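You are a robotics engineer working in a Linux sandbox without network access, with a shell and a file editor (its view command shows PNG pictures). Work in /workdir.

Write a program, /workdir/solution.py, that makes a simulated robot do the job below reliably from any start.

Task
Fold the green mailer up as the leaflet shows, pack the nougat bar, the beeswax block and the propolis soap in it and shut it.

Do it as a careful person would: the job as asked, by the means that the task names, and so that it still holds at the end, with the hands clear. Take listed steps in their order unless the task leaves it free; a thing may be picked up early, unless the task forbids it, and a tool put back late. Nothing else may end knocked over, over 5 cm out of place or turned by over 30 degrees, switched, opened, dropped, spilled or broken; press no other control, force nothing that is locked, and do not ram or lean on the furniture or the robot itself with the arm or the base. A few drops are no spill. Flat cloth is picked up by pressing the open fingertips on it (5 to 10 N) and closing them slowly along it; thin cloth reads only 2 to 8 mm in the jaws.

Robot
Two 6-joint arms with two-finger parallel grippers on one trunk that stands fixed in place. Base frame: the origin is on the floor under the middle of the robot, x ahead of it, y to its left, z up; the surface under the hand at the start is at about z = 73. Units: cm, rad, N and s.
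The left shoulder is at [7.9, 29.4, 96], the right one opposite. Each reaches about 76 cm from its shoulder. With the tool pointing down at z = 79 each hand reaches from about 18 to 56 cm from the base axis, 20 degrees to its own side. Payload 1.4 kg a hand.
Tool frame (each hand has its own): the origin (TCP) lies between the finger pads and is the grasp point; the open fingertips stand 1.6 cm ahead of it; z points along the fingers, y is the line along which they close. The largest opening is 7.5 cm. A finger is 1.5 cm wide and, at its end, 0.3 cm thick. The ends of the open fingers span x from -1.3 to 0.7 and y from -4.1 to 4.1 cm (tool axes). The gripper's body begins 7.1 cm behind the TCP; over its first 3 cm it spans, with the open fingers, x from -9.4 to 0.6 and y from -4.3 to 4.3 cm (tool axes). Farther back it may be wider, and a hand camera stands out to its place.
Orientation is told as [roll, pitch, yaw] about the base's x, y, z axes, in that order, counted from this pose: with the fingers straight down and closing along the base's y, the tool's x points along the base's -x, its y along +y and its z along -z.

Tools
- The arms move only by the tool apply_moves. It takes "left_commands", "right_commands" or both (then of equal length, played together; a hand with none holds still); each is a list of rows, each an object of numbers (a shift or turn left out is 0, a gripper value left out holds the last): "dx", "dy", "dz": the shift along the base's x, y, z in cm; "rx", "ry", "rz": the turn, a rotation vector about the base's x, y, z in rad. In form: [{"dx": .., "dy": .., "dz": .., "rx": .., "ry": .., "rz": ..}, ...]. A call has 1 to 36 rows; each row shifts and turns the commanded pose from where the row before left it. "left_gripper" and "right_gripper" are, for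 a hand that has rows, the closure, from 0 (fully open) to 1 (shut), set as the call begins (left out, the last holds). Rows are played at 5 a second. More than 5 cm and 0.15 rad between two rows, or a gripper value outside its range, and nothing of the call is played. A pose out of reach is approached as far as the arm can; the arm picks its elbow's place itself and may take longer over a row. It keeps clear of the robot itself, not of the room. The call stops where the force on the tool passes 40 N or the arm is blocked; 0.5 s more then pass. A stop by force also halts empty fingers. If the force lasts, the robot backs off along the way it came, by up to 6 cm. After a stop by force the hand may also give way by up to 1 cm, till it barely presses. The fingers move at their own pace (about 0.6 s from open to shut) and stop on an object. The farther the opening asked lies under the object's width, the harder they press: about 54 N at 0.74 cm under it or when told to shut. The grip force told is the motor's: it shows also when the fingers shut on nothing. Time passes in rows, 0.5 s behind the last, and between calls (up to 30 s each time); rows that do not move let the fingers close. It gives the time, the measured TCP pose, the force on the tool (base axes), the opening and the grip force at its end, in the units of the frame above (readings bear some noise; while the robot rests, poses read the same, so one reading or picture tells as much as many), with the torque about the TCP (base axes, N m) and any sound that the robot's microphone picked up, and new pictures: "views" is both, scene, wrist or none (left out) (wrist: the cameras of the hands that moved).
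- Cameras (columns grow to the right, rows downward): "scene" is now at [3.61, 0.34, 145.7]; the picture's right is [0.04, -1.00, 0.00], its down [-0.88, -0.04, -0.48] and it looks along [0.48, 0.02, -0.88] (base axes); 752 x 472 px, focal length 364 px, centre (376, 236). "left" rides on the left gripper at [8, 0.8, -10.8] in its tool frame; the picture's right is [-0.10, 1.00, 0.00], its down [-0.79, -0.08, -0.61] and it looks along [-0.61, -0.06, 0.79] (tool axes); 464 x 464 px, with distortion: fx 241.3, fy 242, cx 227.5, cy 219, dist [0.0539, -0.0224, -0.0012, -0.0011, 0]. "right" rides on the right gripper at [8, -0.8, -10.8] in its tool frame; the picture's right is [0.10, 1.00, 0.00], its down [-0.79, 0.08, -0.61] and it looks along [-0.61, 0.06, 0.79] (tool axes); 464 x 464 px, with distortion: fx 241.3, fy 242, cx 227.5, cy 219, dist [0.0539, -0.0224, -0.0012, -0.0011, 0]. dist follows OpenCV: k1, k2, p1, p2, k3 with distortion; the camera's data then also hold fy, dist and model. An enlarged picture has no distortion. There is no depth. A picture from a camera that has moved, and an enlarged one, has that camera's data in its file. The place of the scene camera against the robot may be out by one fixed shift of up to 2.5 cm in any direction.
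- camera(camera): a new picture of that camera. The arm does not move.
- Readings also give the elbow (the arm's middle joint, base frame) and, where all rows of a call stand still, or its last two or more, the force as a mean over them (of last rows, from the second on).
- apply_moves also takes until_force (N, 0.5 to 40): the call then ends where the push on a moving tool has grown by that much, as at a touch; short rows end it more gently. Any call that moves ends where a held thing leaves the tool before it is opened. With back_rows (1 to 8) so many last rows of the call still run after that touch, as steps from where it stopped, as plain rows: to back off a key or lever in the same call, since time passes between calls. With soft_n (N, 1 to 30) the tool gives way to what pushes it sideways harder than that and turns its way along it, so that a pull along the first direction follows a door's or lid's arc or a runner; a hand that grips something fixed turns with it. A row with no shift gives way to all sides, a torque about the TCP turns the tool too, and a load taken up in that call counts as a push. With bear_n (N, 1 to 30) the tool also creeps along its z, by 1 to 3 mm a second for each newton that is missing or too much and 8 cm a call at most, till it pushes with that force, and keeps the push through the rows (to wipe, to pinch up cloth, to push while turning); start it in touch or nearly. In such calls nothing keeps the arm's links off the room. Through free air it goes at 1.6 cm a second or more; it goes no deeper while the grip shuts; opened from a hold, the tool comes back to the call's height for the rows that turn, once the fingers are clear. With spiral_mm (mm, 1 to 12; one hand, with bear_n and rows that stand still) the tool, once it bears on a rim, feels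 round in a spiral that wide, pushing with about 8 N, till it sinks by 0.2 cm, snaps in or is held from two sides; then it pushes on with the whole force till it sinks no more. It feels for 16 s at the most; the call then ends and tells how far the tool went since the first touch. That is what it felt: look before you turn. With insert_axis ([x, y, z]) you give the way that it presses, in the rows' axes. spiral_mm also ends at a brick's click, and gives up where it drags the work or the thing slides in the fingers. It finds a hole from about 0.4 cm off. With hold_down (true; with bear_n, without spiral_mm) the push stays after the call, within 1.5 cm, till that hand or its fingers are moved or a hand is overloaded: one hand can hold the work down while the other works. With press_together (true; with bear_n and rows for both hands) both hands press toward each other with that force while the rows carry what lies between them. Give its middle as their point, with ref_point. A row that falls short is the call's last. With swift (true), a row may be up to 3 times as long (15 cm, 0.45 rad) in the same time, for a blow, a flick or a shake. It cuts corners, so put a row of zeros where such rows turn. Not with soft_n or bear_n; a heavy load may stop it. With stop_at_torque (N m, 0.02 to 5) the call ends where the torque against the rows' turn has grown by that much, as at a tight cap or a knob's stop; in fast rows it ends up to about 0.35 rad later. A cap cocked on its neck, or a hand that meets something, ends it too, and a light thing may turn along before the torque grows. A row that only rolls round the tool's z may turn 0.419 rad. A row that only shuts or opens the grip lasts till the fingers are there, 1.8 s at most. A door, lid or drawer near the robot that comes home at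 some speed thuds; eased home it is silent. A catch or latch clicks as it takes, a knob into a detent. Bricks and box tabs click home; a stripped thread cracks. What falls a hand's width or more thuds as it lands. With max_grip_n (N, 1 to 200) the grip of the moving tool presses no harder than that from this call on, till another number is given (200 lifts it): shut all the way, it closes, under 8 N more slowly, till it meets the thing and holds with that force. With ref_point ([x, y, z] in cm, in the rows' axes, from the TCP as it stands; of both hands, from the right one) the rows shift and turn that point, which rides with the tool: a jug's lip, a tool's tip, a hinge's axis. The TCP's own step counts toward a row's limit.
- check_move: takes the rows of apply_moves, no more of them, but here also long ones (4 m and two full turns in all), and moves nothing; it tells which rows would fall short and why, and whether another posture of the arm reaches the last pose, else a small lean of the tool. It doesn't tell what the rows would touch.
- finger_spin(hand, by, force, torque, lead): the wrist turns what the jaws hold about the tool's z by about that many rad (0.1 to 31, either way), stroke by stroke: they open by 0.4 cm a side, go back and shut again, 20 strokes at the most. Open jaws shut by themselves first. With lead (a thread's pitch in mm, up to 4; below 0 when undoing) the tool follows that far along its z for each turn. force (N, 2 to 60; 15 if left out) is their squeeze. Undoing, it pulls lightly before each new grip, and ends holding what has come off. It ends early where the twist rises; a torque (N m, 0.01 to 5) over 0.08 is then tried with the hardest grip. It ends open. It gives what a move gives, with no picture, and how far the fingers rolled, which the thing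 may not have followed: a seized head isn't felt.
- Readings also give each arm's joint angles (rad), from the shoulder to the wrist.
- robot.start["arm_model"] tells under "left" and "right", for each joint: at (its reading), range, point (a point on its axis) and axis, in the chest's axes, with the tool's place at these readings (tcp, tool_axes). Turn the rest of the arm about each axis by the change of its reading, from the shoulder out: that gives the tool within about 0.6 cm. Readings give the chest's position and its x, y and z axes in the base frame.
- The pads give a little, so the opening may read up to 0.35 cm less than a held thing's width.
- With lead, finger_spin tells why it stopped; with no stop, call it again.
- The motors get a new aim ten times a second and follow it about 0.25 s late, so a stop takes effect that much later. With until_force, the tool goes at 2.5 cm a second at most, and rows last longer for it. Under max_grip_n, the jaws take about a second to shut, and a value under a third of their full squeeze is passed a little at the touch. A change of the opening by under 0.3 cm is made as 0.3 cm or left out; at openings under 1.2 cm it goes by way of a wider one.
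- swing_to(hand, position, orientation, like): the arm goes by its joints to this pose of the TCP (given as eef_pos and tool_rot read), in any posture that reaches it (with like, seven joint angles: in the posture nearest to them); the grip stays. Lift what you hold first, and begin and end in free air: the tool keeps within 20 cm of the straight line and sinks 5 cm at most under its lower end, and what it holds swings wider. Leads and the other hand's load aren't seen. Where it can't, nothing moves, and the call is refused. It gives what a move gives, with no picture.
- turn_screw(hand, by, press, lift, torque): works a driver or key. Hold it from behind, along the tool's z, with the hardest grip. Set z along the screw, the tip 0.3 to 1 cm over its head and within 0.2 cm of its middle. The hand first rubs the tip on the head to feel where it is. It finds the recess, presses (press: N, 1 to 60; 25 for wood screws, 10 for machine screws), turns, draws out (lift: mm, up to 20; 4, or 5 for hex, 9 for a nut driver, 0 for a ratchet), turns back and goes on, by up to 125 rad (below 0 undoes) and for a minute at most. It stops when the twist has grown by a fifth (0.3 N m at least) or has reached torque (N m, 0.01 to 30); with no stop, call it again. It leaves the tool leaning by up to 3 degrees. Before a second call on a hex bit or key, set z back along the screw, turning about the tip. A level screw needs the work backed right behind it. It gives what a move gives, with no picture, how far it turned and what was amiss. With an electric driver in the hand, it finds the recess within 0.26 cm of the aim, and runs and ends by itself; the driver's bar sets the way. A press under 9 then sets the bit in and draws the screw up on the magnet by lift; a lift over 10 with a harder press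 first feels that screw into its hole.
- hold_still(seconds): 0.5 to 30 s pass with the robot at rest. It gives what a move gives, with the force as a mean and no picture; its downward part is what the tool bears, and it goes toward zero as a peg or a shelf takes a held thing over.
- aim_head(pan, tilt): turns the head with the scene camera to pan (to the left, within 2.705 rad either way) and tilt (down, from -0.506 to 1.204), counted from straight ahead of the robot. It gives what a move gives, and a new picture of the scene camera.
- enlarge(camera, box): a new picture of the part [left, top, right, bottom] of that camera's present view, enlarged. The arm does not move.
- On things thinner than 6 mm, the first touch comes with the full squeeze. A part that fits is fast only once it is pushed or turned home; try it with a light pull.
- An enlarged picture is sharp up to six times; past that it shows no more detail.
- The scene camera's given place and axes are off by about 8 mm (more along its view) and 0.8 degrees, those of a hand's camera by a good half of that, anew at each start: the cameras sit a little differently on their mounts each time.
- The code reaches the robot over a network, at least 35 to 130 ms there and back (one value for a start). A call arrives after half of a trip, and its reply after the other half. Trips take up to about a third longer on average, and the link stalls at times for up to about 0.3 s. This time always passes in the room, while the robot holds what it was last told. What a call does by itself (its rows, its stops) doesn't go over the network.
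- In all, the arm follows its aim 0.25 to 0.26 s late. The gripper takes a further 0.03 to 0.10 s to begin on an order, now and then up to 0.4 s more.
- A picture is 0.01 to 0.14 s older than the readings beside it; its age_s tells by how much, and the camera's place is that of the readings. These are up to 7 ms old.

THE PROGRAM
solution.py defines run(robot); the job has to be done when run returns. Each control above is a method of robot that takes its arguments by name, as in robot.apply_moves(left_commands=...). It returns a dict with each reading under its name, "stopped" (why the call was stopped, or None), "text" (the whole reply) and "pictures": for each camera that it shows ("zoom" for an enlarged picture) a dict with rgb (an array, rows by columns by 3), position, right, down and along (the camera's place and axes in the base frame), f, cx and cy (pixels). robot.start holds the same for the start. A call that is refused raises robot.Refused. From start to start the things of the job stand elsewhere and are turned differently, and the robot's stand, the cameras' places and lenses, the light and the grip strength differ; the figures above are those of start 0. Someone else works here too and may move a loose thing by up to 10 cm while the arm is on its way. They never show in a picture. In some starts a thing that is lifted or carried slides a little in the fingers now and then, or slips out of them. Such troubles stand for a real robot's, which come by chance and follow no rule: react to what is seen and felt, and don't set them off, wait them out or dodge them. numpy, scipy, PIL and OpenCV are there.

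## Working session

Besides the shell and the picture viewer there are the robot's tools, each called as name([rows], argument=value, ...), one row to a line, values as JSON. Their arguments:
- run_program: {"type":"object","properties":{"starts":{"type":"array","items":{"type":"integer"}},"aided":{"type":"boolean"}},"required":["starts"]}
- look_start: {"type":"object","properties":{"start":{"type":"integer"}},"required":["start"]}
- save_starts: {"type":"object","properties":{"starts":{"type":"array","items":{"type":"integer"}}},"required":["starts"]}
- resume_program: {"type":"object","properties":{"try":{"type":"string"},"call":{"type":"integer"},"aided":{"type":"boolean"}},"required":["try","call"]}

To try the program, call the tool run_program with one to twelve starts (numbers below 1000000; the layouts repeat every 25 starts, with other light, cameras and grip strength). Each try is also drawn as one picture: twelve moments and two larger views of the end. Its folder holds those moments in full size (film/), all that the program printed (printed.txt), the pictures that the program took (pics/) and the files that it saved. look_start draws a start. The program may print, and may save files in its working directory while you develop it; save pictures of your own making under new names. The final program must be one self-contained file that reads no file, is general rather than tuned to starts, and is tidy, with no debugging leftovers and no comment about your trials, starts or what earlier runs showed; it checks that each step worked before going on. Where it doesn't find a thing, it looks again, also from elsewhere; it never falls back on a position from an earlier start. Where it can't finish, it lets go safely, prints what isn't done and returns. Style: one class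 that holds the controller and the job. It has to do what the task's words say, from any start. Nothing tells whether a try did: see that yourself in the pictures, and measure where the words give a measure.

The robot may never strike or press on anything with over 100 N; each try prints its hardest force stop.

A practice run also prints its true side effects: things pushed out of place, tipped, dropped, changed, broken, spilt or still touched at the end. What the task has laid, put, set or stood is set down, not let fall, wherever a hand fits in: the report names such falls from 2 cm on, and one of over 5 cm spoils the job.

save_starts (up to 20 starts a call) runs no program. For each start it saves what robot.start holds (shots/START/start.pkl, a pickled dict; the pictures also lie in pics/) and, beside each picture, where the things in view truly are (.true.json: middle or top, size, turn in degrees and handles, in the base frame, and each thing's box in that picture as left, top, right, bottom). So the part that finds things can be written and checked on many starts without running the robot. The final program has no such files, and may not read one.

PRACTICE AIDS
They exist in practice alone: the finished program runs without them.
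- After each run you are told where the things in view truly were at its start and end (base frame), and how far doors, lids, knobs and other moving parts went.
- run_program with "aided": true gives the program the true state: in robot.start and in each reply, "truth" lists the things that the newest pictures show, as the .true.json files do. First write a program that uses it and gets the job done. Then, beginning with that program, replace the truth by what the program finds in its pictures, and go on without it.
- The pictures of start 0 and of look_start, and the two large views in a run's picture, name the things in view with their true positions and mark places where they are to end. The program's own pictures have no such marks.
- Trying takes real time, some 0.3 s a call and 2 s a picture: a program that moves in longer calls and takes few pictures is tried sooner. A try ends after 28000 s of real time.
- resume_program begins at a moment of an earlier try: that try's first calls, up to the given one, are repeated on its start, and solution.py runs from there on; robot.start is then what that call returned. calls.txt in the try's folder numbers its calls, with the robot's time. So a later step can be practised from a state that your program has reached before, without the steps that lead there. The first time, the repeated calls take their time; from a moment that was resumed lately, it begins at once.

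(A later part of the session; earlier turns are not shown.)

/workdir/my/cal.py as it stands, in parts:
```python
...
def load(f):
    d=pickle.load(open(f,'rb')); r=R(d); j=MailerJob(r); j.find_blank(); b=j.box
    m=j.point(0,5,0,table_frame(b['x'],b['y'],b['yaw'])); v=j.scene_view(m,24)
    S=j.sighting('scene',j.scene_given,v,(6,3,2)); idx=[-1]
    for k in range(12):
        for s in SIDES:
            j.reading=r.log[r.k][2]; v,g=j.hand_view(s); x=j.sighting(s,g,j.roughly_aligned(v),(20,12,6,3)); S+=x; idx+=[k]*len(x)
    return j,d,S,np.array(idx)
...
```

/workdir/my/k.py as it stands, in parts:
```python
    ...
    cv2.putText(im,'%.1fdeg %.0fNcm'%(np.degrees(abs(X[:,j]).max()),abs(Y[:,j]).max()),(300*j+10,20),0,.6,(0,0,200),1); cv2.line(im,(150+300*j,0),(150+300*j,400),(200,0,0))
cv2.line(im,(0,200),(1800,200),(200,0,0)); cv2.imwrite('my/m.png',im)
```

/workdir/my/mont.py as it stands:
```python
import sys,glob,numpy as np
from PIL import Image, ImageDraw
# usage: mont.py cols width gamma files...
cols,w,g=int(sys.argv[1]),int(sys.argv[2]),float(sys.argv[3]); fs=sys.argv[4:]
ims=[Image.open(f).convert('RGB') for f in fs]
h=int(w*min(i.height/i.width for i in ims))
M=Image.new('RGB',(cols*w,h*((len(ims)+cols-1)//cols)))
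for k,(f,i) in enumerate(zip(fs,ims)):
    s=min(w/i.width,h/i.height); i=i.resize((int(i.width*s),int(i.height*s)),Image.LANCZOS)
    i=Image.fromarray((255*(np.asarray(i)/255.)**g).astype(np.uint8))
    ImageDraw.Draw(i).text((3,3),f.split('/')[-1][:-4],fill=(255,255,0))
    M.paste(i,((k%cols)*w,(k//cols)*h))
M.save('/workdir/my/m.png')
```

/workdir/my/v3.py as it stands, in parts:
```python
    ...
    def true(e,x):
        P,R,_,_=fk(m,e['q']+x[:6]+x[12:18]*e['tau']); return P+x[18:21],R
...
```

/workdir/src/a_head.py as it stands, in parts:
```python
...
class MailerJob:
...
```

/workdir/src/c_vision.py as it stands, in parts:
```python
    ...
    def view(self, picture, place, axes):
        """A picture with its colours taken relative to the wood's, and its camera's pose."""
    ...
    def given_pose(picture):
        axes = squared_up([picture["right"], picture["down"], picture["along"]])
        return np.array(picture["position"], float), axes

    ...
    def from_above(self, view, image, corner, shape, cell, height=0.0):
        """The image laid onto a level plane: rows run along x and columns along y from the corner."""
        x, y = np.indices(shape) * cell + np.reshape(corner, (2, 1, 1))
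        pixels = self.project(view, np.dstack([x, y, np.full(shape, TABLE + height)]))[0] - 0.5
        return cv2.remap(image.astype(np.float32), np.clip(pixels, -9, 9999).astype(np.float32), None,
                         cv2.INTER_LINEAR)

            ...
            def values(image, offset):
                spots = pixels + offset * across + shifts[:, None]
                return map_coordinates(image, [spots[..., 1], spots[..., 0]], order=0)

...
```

```bash
cd /workdir && cat my/lib2.py; cat my/last.sh my/b.sh; cat src/x_collect.py; ls; ls runs 2>/dev/null | tail -5
```

```text
import numpy as np
from scipy.spatial.transform import Rotation as Rot
D=np.pi/180; H=('left','right'); SG={'left':-1,'right':1}; HAND={-1:'left',1:'right'}; J6=[0,1,3,4,5,6]; TIP=1.8; KJ=np.array([25000,35000,35000,1600,1280,1280.])
def sn(a): return np.sin(a*D)
def cs(a): return np.cos(a*D)
def rpy(r,p,y): return Rot.from_euler('xyz',[r,p,y]).as_matrix()@np.diag([-1.,1,-1])
def rv(R): return Rot.from_matrix(R).as_rotvec()
def ex(v): return Rot.from_rotvec(v).as_matrix()
def Rz(a): return ex([0,0,a])
def r_(a,n=2): return np.round(a,n).tolist()
def P_(*a):
    with open('log.txt','a') as f: print(' '.join(map(str,a)).replace(', ',','),file=f)
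def ori(du,dv,cam):
    z=-np.array([np.tan(du*D),np.tan(dv*D),1]); z/=np.linalg.norm(z)
    x=np.array([cs(cam),sn(cam),0]); x-=z*(x@z); x/=np.linalg.norm(x)
    return np.array([x,np.cross(z,x),z]).T
def arc(a0,a1,step=12): return np.linspace(a0,a1,max(2,int(abs(a1-a0)/step)+1))
def fk(h,q):
    m=AM[h]; R=np.eye(3); t=np.zeros(3); pts=[];ax=[]
    for k,j in enumerate(J6):
        p=R@m['point'][j]+t; a=R@m['axis'][j]; a/=np.linalg.norm(a); pts.append(p); ax.append(a)
        Q=ex(a*(q[k]-m['at'][j])); R=Q@R; t=Q@(t-p)+p
    P=R@m['tcp']+t; ax=np.array(ax)
    return P+[0,0,96],R@Rot.from_matrix(np.array(m['tool_axes']).T).as_matrix(),np.c_[np.cross(ax,P-pts),ax].T
def ik(h,P,R,q):
    q=np.array(q,float); W=np.array([1,1,1,15,15,15.])
    for _ in range(25):
        p,r,Jm=fk(h,q); e=np.r_[P-p,rv(R@r.T)]*W; A=Jm*W[:,None]
        if np.abs(e).max()<.01: break
        q+=np.clip(np.linalg.solve(A.T@A+np.eye(6),A.T@e),-.3,.3)
    return q
AB={'front wall':'F','back wall':'B','lid':'L','tuck flap':'T','front ear':'fe','back ear':'be','outer wall':'o','wall top':'t','inner wall':'i','lid wing':'w'}
class B:
    def __init__(s,robot,frame=None):
        s.rb=robot; s.r=robot.start; s.tr={}; s.fresh=set(); s.note(s.r); s.dq={h:np.radians(DQ[h][:6]) for h in H}; s.sh={h:np.array(DQ[h][6:]) for h in H}; s.turn=0; s.cmd={}; s.raw={}; s.held={}; s.nshort=0
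        for h in H: s.sync(h)
        s.cam('scene')
        if frame: s.yaw=frame[2]*D; s.M=Rz(s.yaw); s.o=np.r_[frame[:2],73.0]
        else: s.frame()
    def sync(s,h): s.raw[h]=np.array(s.r[h+'_eef_pos'],float), rpy(*s.r[h+'_tool_rot']); s.cmd[h]=s.pose(h)
    def note(s,r):
        if r.get('truth'): s.fresh={t['name'].replace('green mailer ','') for t in r['truth']}
        for t in r.get('truth') or []: s.tr[t['name'].replace('green mailer ','')]=t
        if 'left_eef_pos' in r: s.r=r
        if 'scene' in r.get('pictures',{}): s.sc=r['pictures']['scene']
        return r
    def q(s,h): return np.array(s.r[h+'_joint angles'])[J6]
    def pose(s,h):
        P,R,_=fk(h,s.q(h)+s.dq[h]); return P+s.sh[h]+s.r[h+'_eef_pos']-fk(h,s.q(h))[0],R
    def frame(s,turn=None):
        if turn is not None: s.turn=turn
        m=s.tr['green mailer']; s.yaw=(m['yaw']+s.turn)*D; s.M=Rz(s.yaw); s.o=np.r_[m['centre'][:2],73.0]
    def W(s,u,v,z): return s.o+s.M@np.array([u,v,z],float)
    def T(s,sg,u,v,z,du=0,dv=0,cam=-90,y=0,F=(0,0,0),x=0.15):
        R=s.M@ori(sg*du,dv,cam if sg>0 else 180-cam); t=R@[x,sg*y,TIP]
        F=s.M@(np.array(F,float)*[sg,1,1])
        return s.W(sg*u,v,z)-t,R,np.r_[F,np.cross(t,F)]
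    def tip(s,h,y=0,x=0.15):
        P,R=s.pose(h); return s.M.T@(P+R@[x,SG[h]*y,TIP]-s.o)*[SG[h],1,1]
    def mv(s,sg,path,**kw): return s.go(**{HAND[sg]:[s.T(sg,*p) for p in path]},**kw)
    def grip(s,sg,w,n=3,**kw):
        h=HAND[sg]; return s.go(**{h:s.cmd[h],h+'_gripper':1-w/7.5},n=n,**kw)
    def up(s,sg,z,**kw):
        h=HAND[sg]; P,R=s.cmd[h][:2]; return s.go(**{h:(P+[0,0,z],R)},**kw)
    def go(s,v=3.0,w=0.13,n=None,tag='',**kw):
        paths={h:kw.pop(h) for h in H if h in kw}
        paths={h:(p if isinstance(p,list) else [p]) for h,p in paths.items()}
        K=max(len(p) for p in paths.values())
        rows={h:[] for h in paths}; cur=dict(s.raw); q={h:s.q(h) for h in paths}
        for k in range(K):
            d={}
            for h,p in paths.items():
                P,R,*F=p[min(k,len(p)-1)]; q[h]=ik(h,P-s.sh[h],R,q[h]); P,R,_=fk(h,q[h]-s.dq[h]+(F[0]@fk(h,q[h])[2]/KJ if F else 0))
                d[h]=(P-cur[h][0],rv(R@cur[h][1].T)); cur[h]=(P,R)
            m=n or max(1,int(np.ceil(max(max(np.linalg.norm(a)/v,np.linalg.norm(b)/w) for a,b in d.values())-.02)))
            for h,(a,b) in d.items():
                rows[h]+=[dict(zip(('dx','dy','dz','rx','ry','rz'),map(float,np.r_[a,b]/m)))]*m
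        N=len(next(iter(rows.values()))); views=kw.pop('views',None)
        for i in range(0,N,36):
            a=dict(kw)
            if views and i+36>=N: a['views']=views
            r=s.note(s.rb.apply_moves(**{h+'_commands':rows[h][i:i+36] for h in rows},**a))
            bad=r['stopped'] or 'short by' in r['text']
            if bad: break
        for h in paths:
            if bad: s.sync(h)
            else: s.raw[h]=cur[h]; s.cmd[h]=paths[h][-1]
        if r['stopped'] and 'held thing' in r['stopped']: P_('slipstop'); return s.go(v=v,w=w,n=2,**{h:paths[h][-1] for h in paths})
        if tag or bad or 'sound' in r['text'] or 'click' in r['text']: s.log(tag,paths,r)
        if 'short by' in r['text']:
            s.nshort+=1
            if s.nshort>2: raise RuntimeError('reach')
        return r
    def log(s,tag,hs,r):
        o=f"[{r.get('t')}] {tag} "
        for h in hs:
            P,R=s.pose(h)
            o+=f"{h[0]}:{r_(s.tip(h))} e{r_(s.M.T@(P-s.cmd[h][0]),1)} F{np.round(s.M.T@s.r[h+'_contact_force']).astype(int).tolist()} w{s.r[h+'_width']:.1f} "
        if r['stopped']: o+=' STOP '+str(r['stopped'])
        for k in r:
            if k not in ('t','text','stopped','truth','pictures','arm_model') and not k.startswith(('left_','right_','chest','head')) and 'allow a turn' not in k and 'mean' not in k and 'stops so' not in k: o+=f' <{k[:12]}={r[k]}>'[:110]
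        P_(o, s.ang())
    def A(s,n): return s.tr[n]['now'] if n in s.fresh and not getattr(s.rb,'mock',0) else np.nan
    def ang(s):
        def ab(n):
            w=n.split(' ',1); return w[0][0].upper()+AB[w[1]] if w[0] in H else AB[n]
        m=s.tr.get('green mailer')
        return ((f"| M{r_(s.M.T@(m['centre']-s.o),1)} {m['yaw']+s.turn-s.yaw/D:.0f} t{m['tilt']} " if m else ''))+' '.join(f"{ab(n)}={t['now']:.0f}"+('' if n in s.fresh else '?') for n,t in sorted(s.tr.items()) if 'now' in t and abs(t['now'])>3.5 and (n in s.fresh or n.endswith(('t wall','k wall','lid','flap'))))
    def zoom(s,u,v,z,half=8):
        c=s.sc; d=s.W(u,v,z)-c['position']; z=d@c['along']; x=c['cx']+c['f']*(d@c['right'])/z; y=c['cy']+c['f']*(d@c['down'])/z; h=half*c['f']/z
        return s.note(s.rb.enlarge(camera='scene',box=[max(0,int(x-h*1.59)),max(0,int(y-h)),min(752,int(x+h*1.59)),min(472,int(y+h))]))
    def cam(s,c): return s.note(s.rb.camera(camera=c))
    def wz(b,sg,y=0,half=45):
        p=np.array([0,sg*y,1.6])-[8,-0.8*sg,-10.8]; x=227.5+241*(p@[0.1*sg,1,0])/(p@[-.61,.06*sg,.79]); yy=219+242*(p@[-.79,.08*sg,-.61])/(p@[-.61,.06*sg,.79])
        return b.note(b.rb.enlarge(camera=HAND[sg],box=[int(x-half),int(yy-half),int(x+half),int(yy+half)]))
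    def hold(b,sg,u,v,du=15,dv=0,F=(0,0,-20),z=3,tag='hold',cam=-90):
        h=HAND[sg]; o=(du,dv,cam,0); b.mv(sg,[(u,v,z,*o),(u,v,1,*o)],**{h+'_gripper':1}); b.mv(sg,[(u,v,0.1,*o,(0,0,-3))],v=0.7)
        b.held[h]=(u,v,0.1,*o); b.mv(sg,[(u,v,0.1,*o,F)],v=1,tag=tag)
    def unhold(b,sg,z=3):
        p=b.held[HAND[sg]]; b.mv(sg,[p,(*p[:2],z,*p[3:])],v=1.2)
    def st(b,tag,sg,y=0):
        h=HAND[sg]; o=HAND[-sg]
        P_(tag,r_(b.tip(h,y)),'e',r_(b.M.T@(b.pose(h)[0]-b.cmd[h][0])*[sg,1,1],1),'F',np.round(b.M.T@b.r[h+'_contact_force']*[sg,1,1]).astype(int).tolist(),'oth',r_(b.tip(o),1),np.round(b.M.T@b.r[o+'_contact_force']*[-sg,1,1]).astype(int).tolist(),b.ang())
d=$(ls -d /workdir/runs/* | tail -1); echo $d; sed -E "s/ (Lbe|Lfe|Rbe|Rfe|Lo|Ro|Li|Ri|Lt|Rt|B|F)=(8[0-9]|9[0-9])\??//g" $d/log.txt | cut -c1-230 | head -70; tail -1 $d/calls.txt | cut -c1-100
python /workdir/my/mont.py ${1:-2} ${2:-600} 0.7 $(ls $d/pics/*zoom.png | tail -${3:-6})
cd /workdir; cat my/am.py my/lib2.py my/steps.py my/e.py > solution.py; python -m py_compile solution.py

def run(robot):
    import pickle
    j=MailerJob(robot); log=[]
    class Rec:
        def __getattr__(s,n):
            def f(**k):
                r=getattr(robot,n)(**k)
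                if r.get('pictures'): log.append((n,k,dict(j.reading,pictures=None,truth=None),r))
                if 'short by' in r['text']: print([ (k,v) for k,v in r.items() if 'short' in str(v) and k!='text'])
                return r
            return f
    j.robot=Rec()
    j.stand_aside(); j.reading=j.robot.aim_head(pan=0,tilt=1.07); j.find_blank(); b=j.box; print(b['x'],b['y'],b['yaw'])
    c=table_frame(b['x'],b['y'],b['yaw']); m=j.point(0,5,0,c); j.scene_view(m,24)
    j.frame=table_frame(np.clip(m[0],37,43),np.clip(m[1],-6,6),-90)
    for p in [(13,-4,13,10,-10,-90),(13,-2,5,55,0,-90),(12,0,7,40,0,0),(11,-2,9,15,0,0),(12,0,11,10,0,-130),(13,2,6,0,-25,-90),(12,-2,5,12,0,-90),(12,0,5,30,0,-90),(12,2,7,22,-25,0),(13,0,12,35,-10,-45),(14,0,9,62,0,-90),(14,2,9,0,-40,-90)]:
        try: j.swing({s:j.at(s,*p) for s in SIDES})
        except Failure as e: print(p,e)
        for s in SIDES: j.hand_view(s)
    pickle.dump(dict(start=dict(robot.start,pictures=None),log=log),open('rec.pkl','wb'))
__pycache__
my
pics
runs
shots
solution.py
src
start0
080_start15
080_start2
080_start20
080_start5
080_start7
```

```bash
cd /workdir; for f in my/e*.py; do echo "== $f"; wc -l $f; done | paste - - | head -20; cat my/e.py
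```

```text
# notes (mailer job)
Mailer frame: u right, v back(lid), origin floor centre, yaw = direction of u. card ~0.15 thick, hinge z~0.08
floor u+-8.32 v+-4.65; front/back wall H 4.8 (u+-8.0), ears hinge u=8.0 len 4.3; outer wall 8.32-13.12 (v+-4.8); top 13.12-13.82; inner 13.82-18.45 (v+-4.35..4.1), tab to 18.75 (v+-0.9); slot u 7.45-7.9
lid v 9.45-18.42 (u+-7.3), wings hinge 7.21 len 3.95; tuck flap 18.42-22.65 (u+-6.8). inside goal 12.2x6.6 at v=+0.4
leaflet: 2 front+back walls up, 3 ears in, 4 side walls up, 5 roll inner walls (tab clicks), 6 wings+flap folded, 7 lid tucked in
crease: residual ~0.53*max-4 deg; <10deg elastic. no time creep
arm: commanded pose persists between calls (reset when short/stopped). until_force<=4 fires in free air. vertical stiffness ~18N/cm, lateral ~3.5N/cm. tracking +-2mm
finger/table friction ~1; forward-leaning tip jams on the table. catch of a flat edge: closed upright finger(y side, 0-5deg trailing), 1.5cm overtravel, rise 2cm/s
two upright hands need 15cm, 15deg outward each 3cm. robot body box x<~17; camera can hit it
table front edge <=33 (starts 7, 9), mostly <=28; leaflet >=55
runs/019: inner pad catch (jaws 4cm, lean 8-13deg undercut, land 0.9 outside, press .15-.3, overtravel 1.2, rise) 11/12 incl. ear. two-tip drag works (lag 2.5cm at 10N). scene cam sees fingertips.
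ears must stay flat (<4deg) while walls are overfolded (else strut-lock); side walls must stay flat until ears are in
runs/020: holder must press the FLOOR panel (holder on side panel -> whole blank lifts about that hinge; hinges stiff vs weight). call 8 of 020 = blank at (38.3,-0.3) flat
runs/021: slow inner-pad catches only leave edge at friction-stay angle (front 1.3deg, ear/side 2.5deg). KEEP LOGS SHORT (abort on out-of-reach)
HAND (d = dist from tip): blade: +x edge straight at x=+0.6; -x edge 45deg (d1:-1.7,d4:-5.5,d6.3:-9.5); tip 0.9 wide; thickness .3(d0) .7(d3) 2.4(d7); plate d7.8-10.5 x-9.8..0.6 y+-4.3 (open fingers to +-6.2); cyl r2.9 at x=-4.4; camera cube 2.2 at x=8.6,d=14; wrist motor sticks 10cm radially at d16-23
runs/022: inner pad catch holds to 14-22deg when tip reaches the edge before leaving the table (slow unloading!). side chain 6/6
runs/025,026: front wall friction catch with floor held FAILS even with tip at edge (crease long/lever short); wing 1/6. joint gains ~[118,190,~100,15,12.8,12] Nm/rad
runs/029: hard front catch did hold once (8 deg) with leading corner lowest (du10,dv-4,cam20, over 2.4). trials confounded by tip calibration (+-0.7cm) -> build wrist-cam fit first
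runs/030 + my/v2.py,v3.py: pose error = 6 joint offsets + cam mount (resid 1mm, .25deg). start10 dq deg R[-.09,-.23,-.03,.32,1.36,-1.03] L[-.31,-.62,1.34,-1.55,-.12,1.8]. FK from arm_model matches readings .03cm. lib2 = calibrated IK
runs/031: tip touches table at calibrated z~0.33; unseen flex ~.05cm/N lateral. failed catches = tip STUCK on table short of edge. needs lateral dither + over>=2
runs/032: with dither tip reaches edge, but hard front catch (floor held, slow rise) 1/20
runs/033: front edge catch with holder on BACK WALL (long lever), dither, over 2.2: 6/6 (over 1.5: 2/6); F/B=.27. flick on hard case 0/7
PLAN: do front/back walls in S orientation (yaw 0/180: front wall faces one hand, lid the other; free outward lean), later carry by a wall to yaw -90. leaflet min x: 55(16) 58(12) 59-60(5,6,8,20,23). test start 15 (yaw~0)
runs/034,035: start15 LEFT arm is really ~6.5deg off (not due to joint limit) -> wrist fit needs coarse +-60px search. far+high+upright hits joint 4 end
== my/e.py	4 my/e.py
== my/e1.py	23 my/e1.py
== my/e10.py	12 my/e10.py
== my/e2.py	21 my/e2.py
== my/e3.py	34 my/e3.py
== my/e4.py	16 my/e4.py
== my/e5.py	19 my/e5.py
== my/e6.py	30 my/e6.py
== my/e7.py	37 my/e7.py
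== my/e8.py	26 my/e8.py
== my/e9.py	29 my/e9.py
def run(robot):
    b=B(robot); b.frame(0); paddles(b); b.frame()
    if not b.A('lid')<35: tuck2(b)
    if not b.A('tuck flap')<90: b.frame(); press(b)
```

```bash
cd /workdir && ls runs | tr '\n' ' ' | cut -c1-1500; echo; ls runs/039_start15 runs/079_start15; for r in 039 040 042; do f=$(ls runs/${r}_start15/*.py 2>/dev/null); [ -n "$f" ] && (echo "== $r"; awk '/^def run/,0' $f); done
```

```text
003_start0 004_start10 005_start10 006_start10 007_start10 008_start10 009_start10 010_start10 011_start10 012_start10 013_start10 014_start10 015_start10 016_start10 017_start10 018_start10 019_start10 020_start10 021_start10 022_start10 023_start10 024_start10 025_start10 026_start10 027_start10 028_start10 029_start10 030_start10 031_start10 032_start10 033_start10 034_start15 035_start15 036_start15 037_start15 038_start15 039_start15 040_start15 041_start15 042_start15 043_start15 044_start15 045_start15 046_start15 047_start15 048_start15 049_start15 050_start15 051_start15 052_start15 053_start15 054_start15 055_start15 056_start15 057_start15 058_start15 059_start15 060_start15 061_start15 062_start15 063_start15 064_start15 065_start15 066_start15 067_start15 068_start15 069_start15 070_start15 071_start15 072_start15 073_start15 074_start15 075_start15 076_start15 077_start15 078_start15 079_start15 080_start13 080_start15 080_start2 080_start20 080_start5 080_start7 

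runs/039_start15:
calls.txt
film
film.png
log.txt
pics
printed.txt
solution.py

runs/079_start15:
calls.txt
film
film.png
log.txt
pics
printed.txt
solution.py
== 039
def run(robot):
    b=B(robot); b.frame(-90)
    A=1; y=-1.5; v=-2.8
    b.held['left']=(0,v,0.1,25,0,-90,0); b.mv(-A,[(*b.held['left'],(-5,0,-20))])
    for a in (45,70,90,110,128,142,152):
        b.mv(A,[wallp(a,3.6,v,np.interp(a,[45,110],[55,40]),12)],v=1); b.st(a,A)
    b.zoom(0,0,0,10)
    b.mv(A,[wallp(a,r,v,40) for a,r in ((130,3.6),(100,3.6),(70,4),(55,6),(60,9))],v=1.5); b.st('rel',A); b.zoom(0,0,0,14)
    b.unhold(-A,4); b.mv(-A,[(12,v,9,35),(24,v,7,55)]); b.frame()
    b.mv(A,[(2,v,7,25)]); b.hold(A,0,v,25,0,F=(-4,0,-18)); b.frame()
    b.mv(-A,[(25,v,2,60),(22,v,1,60)]); b.zoom(-10,0,0,14)
    for u in (17,12,9,7.3): b.mv(-A,[(u,v,1,60)],v=2); b.st(u,-A)
    b.zoom(-6,0,0,14)
    for a in (45,70,90,110,128,142,152):
        b.mv(-A,[wallp(a,3.6,v,np.interp(a,[45,110],[60,40]),12)],v=1); b.st(a,-A)
    b.zoom(0,0,0,10)
    b.mv(-A,[wallp(a,r,v,40) for a,r in ((130,3.6),(100,3.6),(70,4),(45,6),(35,9))],v=1.5); b.st('rel',-A); b.zoom(0,0,0,14)
== 040
def run(robot):
    b=B(robot); b.frame(-90)
    A=1; v=-2.8
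    b.mv(A,[(2,v,7,25)]); b.hold(A,0,v,25,0,F=(-3,0,-14)); b.frame()
    b.mv(-A,[(24,v,2.6,60),(17.5,v,2.4,60)]); b.st('in',-A)
    for a,r in ((35,12.5),(55,12),(60,8),(68,4.2),(90,3.7),(110,3.7),(128,3.7),(142,3.7),(152,3.7)):
        b.mv(-A,[wallp(a,r,v,np.interp(a,[70,110],[60,48]),22)],v=1.5); b.st((a,r),-A)
        if a in (55,68): b.zoom(-6,0,0,14)
    b.zoom(0,0,0,10)
    b.mv(-A,[wallp(a,r,v,50) for a,r in ((130,3.7),(100,3.7),(70,4),(45,5),(25,9))],v=1.5); b.st('rel',-A); b.zoom(0,0,0,14)
    b.unhold(A,8); b.mv(-A,[(20,v,6,40),(22,v,16,15)]); b.mv(A,[(14,v,14,15)]); b.cam('scene'); b.st('end',A)
== 042
def run(robot):
    b=B(robot); b.frame(-90)
    A=1
    b.mv(-A,[(30,-4,16,15)]); b.mv(A,[(10,-2,11,18)])
    carry(b,A,(5.25,-1,1.8,18,0,-90),(39,0,-145)); b.cam('scene'); b.frame()
    b.mv(A,[(12,2,11,18,0,-20)]); b.mv(A,[(10,2,11,18,0,90)])
    carry(b,A,(5.25,3,1.8,18,0,90),(39,0,-180)); b.cam('scene'); b.frame(0); b.zoom(0,0,0,16)
    b.mv(A,[(20,-6,12,20,0,0)]); b.mv(-A,[(14,-4,16,20,-20),(2,-1.5,9,20,-20)]); b.hold(-A,2,-1.5,20,-20,F=(-3,3,-12)); b.frame()
    for e,nm in ((-1,'right front ear'),(1,'right back ear')):
        b.mv(A,[(16,e*7,8,50,0,0),(14,e*7,2,50,0,0),earp(e,-15,3.1)],right_gripper=1); b.zoom(8,0,2,10)
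        for f in (30,60,90,115,135,150):
            b.mv(A,[earp(e,f,3.1)],v=1.3); b.st(f,A)
        b.zoom(8,0,2,10)
        b.mv(A,[earp(e,f,s) for f,s in ((120,3.1),(85,3.3),(55,4))]+[(14,e*2,5,50,0,0)],v=1.5); b.st('rel',A)
    b.mv(A,[(20,0,10,20,0,-70)]); b.zoom(6,0,2,12); b.unhold(-A,9); b.st('end',A)
```

```bash
cd /workdir && for r in 038 047 058 062 063 064; do f=$(ls runs/${r}_start15/*.py 2>/dev/null); [ -n "$f" ] && (echo "== $r"; awk '/^def run/,0' $f); done; head -c 1500 runs/079_start15/printed.txt; grep -c . runs/079_start15/calls.txt; tail -2 runs/079_start15/calls.txt | cut -c1-200
```

```text
== 038
def run(robot):
    b=B(robot); b.frame(-90)
    A=1; y=-1.5; v=-2.8
    b.hold(-A,7,v,20,0,F=(-3,0,-18)); b.frame()
    catch(b,A,9.45,v,(8,0,-90,y))
    P=lambda a,r=11.8:(-4.65+r*cs(a),v,r*sn(a),8,0,-90,y)
    for a in (12,30,42,52): b.mv(A,[P(a)],v=1.2); b.st(a,A,y)
    b.mv(A,[P(35),P(24),P(20,16)],v=1.5); b.st('rel',A,y); b.zoom(3,0,0,12)
    if b.A('back wall')<8: return
    b.mv(A,[(11,v,2,55),(7.3,v,1.0,55)],right_gripper=1); b.st('under',A)
    b.unhold(-A,3); b.hold(-A,0,v,25,0,F=(-5,0,-24),z=3.5); b.zoom(3,0,0,12)
    for a in (45,70,90,110,128,142,150):
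        b.mv(A,[wallp(a,3.8,v,np.interp(a,[45,110],[55,40]),50)],v=1); b.st(a,A)
    b.zoom(0,0,0,10)
    b.mv(A,[wallp(a,r,v,40) for a,r in ((130,3.8),(100,3.8),(70,4),(50,6),(50,9))],v=1.5); b.st('rel',A); b.zoom(0,0,0,14)
== 047
def run(robot):
    b=B(robot); b.frame(0); A=1
    b.mv(-A,[(16,-4,12,30,-10,-45)]); b.mv(A,[(10,-6,12,30,-20,-20)]); takewall(b,A,63); b.mv(A,[fw(74)]); b.frame()
    ears(b,-A); b.grip(A,3); b.mv(A,[fw(74,10)]); b.mv(A,[(18,-3,9,40,0,-70)]); b.frame()
    b.mv(-A,[(12,-5,11,40,-15,0)]); takewall(b,-A,72); b.mv(-A,[fw(90)]); b.frame()
    side(b,A); b.zoom(5,0,2,10)
    b.grip(-A,3); b.mv(-A,[fw(90,10)]); b.st('free',A)
    b.mv(-A,[(16,0,11,45,0,-45),(17,6,7,62,0,-90),(13,7.8,4,62,0,-90),(6.8,7.6,2.8,62,0,-90)],left_gripper=1); b.st('behind',-A); b.zoom(0,4,4,12)
    for v in (5.5,4.5,3.5,2.5): b.mv(-A,[(6.8,v,3.2,62,0,-90)],v=1); b.st(v,-A)
    b.zoom(0,4,4,12); b.grip(A,1.5); b.st('loose',A); b.grip(A,0,5,max_grip_n=200); b.st('tight',A)
    b.mv(-A,[(6.8,7,3.2,62,0,-90)],v=1); b.grip(A,3); b.st('open',A); b.zoom(5,0,2,10)
== 058
def run(robot):
    b=B(robot); b.frame(0)
    b.mv(1,[(12,-5,11,32,-15,0)]); takewall(b,1,72); b.frame()
    raise_(b,-1); b.grip(1,3); b.mv(1,[fw(75,9),(16,-2,10,25,0,-60)]); b.cam('scene'); b.frame()
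    b.mv(-1,[(12,-6,12,32,-15,-20)]); takewall(b,-1,72); b.frame()
    raise_(b,1); b.cam('scene'); b.frame()
    twoear(b,1); b.zoom(0,0,2,12); b.frame()
    roll2(b,-1); b.zoom(0,0,2,12)
    b.grip(1,3); b.mv(1,[(8.3,-1.5,8,0,-23,-90),(14,-1,11,25,-10,-90)]); b.zoom(0,0,2,12); b.frame(); b.st('free',1)
    roll2(b,1)
    p=[(8,-2.5,8,0,-22,-90),(14,-1,11,25,-10,-90)]
    b.grip(1,2.2,max_grip_n=200); b.grip(-1,2.2,max_grip_n=200); b.go(left=[b.T(-1,*q) for q in p],right=[b.T(1,*q) for q in p]); b.cam('scene'); b.st('free',1); b.zoom(0,0,2,12)
== 062
def run(robot):
    b=B(robot); b.frame(0)
    twoear(b,1); b.zoom(0,0,2,12); b.frame()
    if not min(b.tr['back wall']['now'],b.tr['front wall']['now'])>84: return
    roll2(b,1); b.zoom(0,0,2,12)
    leave2(b,-1); b.zoom(0,0,2,12); b.frame(); b.st('free',-1)
    roll2(b,-1)
    leave(b,1,4); leave(b,-1,4); b.cam('scene'); b.st('free',1); b.zoom(0,0,2,12)
== 063
def run(robot):
    b=B(robot); b.frame(0)
    twoear(b,1); b.zoom(0,0,2,12); b.frame()
    if not min(b.tr['back wall']['now'],b.tr['front wall']['now'])>84: return
    roll2(b,1); b.zoom(0,0,2,12)
    leave2(b,-1); b.zoom(0,0,2,12); b.frame(); b.st('free',-1)
    roll2(b,-1)
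    leave(b,1,4); leave(b,-1,4); b.cam('scene'); b.st('free',1); b.zoom(0,0,2,12); gaps(b)
== 064
def run(robot):
    b=B(robot); b.frame(0)
    b.tr['beeswax block']=dict(centre=[56.5,21.8,73.8],yaw=171,size=[5.6,3.4,1.7])
    pack(b); b.zoom(0,0,2,12); crease(b)
327
326 438.9 s camera
327 439.0 s enlarge
```

```bash
cd /workdir && python - <<'E'
import pickle,json
s=pickle.load(open('shots/15/start.pkl','rb')); print(s.keys())
import glob
t=json.load(open(glob.glob('shots/15/pics/*scene.true.json')[0]))
print(type(t)); 
for x in (t if isinstance(t,list) else t['things'] if 'things' in t else t.values()):
    if any(k in str(x) for k in ('nougat','lid"',"'green mailer'","front wall","leaflet")): print(x)
E
```

```text
dict_keys(['stopped', 'text', 't', 'left_eef_pos', 'left_tool_rot', 'left_contact_force', 'left_wrist_torque', 'left_width', 'left_grasp_force', 'left_joint angles', 'left_elbow', 'right_eef_pos', 'right_tool_rot', 'right_contact_force', 'right_wrist_torque', 'right_width', 'right_grasp_force', 'right_joint angles', 'right_elbow', 'chest position', 'chest axes', 'head pan, tilt', 'pictures', 'arm_model'])
<class 'dict'>
{'name': 'green mailer', 'centre': [45.6, -4.2, 73.1], 'size': [16.6, 9.3, 0.3], 'yaw': -12.0, 'tilt': 0, 'foot_top_z': [73.0, 73.3], 'box': [307, 219, 353, 289]}
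{'name': 'nougat bar', 'centre': [41.9, 25.3, 73.8], 'size': [9.5, 2.7, 1.7], 'yaw': 0.0, 'tilt': 0, 'foot_top_z': [73.0, 74.7], 'box': [180, 278, 197, 326]}
{'name': 'green mailer front wall', 'centre': [44.1, -11.0, 73.1], 'moves': 'turns', 'axis': [-0.98, 0.2, 0.0], 'pivot': [44.6, -8.7, 73.1], 'now': 0.0, 'shut_open': [90.0, 0.0], 'box': [350, 219, 376, 285]}
```

```bash
cd /workdir && python - <<'E'
import json,glob
names=set()
for i in range(25):
    t=json.load(open(glob.glob(f'shots/{i}/pics/*scene.true.json')[0]))
    L=t if isinstance(t,list) else t.get('things') or [v for v in t.values() if isinstance(v,list)][0]
    d={x['name']:x for x in L}; names|={n for n in d if 'mailer' not in n}
    o=f"{i:2d} "
    for n in d:
        if n=='green mailer' or 'mailer' not in n:
            x=d[n]; o+=f"{n[:3]}({x['centre'][0]:.0f},{x['centre'][1]:.0f},{x.get('yaw',0):.0f}) "
            if 'leaf' in n and i<2: o+=str(x['size'])+str(x.get('foot_top_z'))
    print(o)
print(names)
E
```

```text
 0 gre(33,1,-114) nou(45,22,-7) bee(60,25,-47) pro(29,-29,-76) 
 1 gre(38,5,143) nou(27,34,-174) bee(33,27,79) pro(44,-16,101) 
 2 gre(43,-0,-132) nou(50,27,-130) bee(37,15,-52) pro(37,-27,-41) 
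 3 gre(38,-1,-79) nou(59,16,119) bee(47,20,-128) pro(58,-19,123) 
 4 gre(46,-3,117) nou(44,20,-15) bee(32,19,-82) pro(59,-31,-105) 
 5 gre(29,2,-35) nou(24,32,110) bee(38,32,17) pro(19,-16,0) 
 6 gre(30,-5,51) nou(28,26,100) bee(52,8,-28) pro(44,-29,-72) 
 7 gre(56,12,114) nou(50,41,12) bee(40,32,146) pro(44,-9,-162) 
 8 gre(41,-13,-149) nou(31,25,-74) bee(38,13,133) pro(33,-41,41) 
 9 gre(51,12,64) nou(48,30,-8) bee(49,42,-50) pro(40,-20,-135) 
10 gre(41,-1,-98) nou(41,29,-138) bee(59,29,-22) pro(34,-28,160) 
11 gre(35,-2,-116) nou(32,41,-143) bee(24,26,-142) pro(37,-26,-17) 
12 gre(37,-4,-70) nou(45,20,-27) bee(33,29,-93) pro(51,-26,-44) 
13 gre(43,10,-35) nou(28,44,53) bee(25,29,-50) pro(32,-4,-171) 
14 gre(46,3,-20) nou(38,30,2) bee(33,46,178) pro(35,-32,-78) 
15 gre(46,-4,-12) nou(42,25,0) bee(56,22,171) pro(33,-20,-162) 
16 gre(34,10,-122) nou(34,42,79) bee(42,34,91) pro(26,-31,-58) 
17 gre(36,-17,-4) nou(41,28,15) bee(48,8,46) pro(36,-36,126) 
18 gre(48,-5,9) nou(64,18,-167) bee(50,24,-156) pro(43,-34,118) 
19 gre(48,-1,-132) nou(43,17,-136) bee(53,26,-96) pro(45,-36,-143) 
20 gre(35,-4,108) nou(33,24,-1) bee(20,17,143) pro(42,-30,-54) 
21 gre(44,-2,-109) nou(36,30,112) bee(55,20,68) pro(41,-34,115) 
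22 gre(42,-6,-23) nou(38,25,-28) bee(52,25,-74) pro(29,-24,-10) 
23 gre(30,4,144) nou(49,27,-134) bee(44,42,162) pro(34,-26,24) 
24 gre(33,-2,-111) nou(32,24,-120) bee(21,15,-113) pro(30,-32,-99) 
{'nougat bar', 'beeswax block', 'propolis soap'}
```

```bash
cd /workdir && cat src/a_head.py src/b_motion.py src/c_vision.py > /tmp/m.py && cat > my/leafmap.py <<'E'
import sys,pickle,numpy as np,cv2
sys.path.insert(0,'/tmp'); from m import *
class R: pass
out=[]
for i in (16,12,5,6,8,20,23,3):
    r=R(); r.start=pickle.load(open(f'shots/{i}/start.pkl','rb')); j=MailerJob(r); p=r.start['pictures']['scene']
    v=j.view(p,*j.given_pose(p))
    im=np.dstack([j.from_above(v,p['rgb'][...,c],(12,-55),(260,440),.25) for c in range(3)]).astype(np.uint8)
    for x in (20,40,58): im[int((x-12)*4),::4]=255
    for y in (-30,0,30): im[::4,int((y+55)*4)]=255
    im=np.ascontiguousarray(im[::-1,::-1]); cv2.putText(im,str(i),(5,20),0,.7,(255,255,0),2); out.append(im)
cv2.imwrite('my/m.png',cv2.resize(np.vstack([np.hstack(out[:4]),np.hstack(out[4:])])[...,::-1],None,fx=.8,fy=.8,interpolation=cv2.INTER_AREA))
E
python my/leafmap.py
```

```text
(no output)
```

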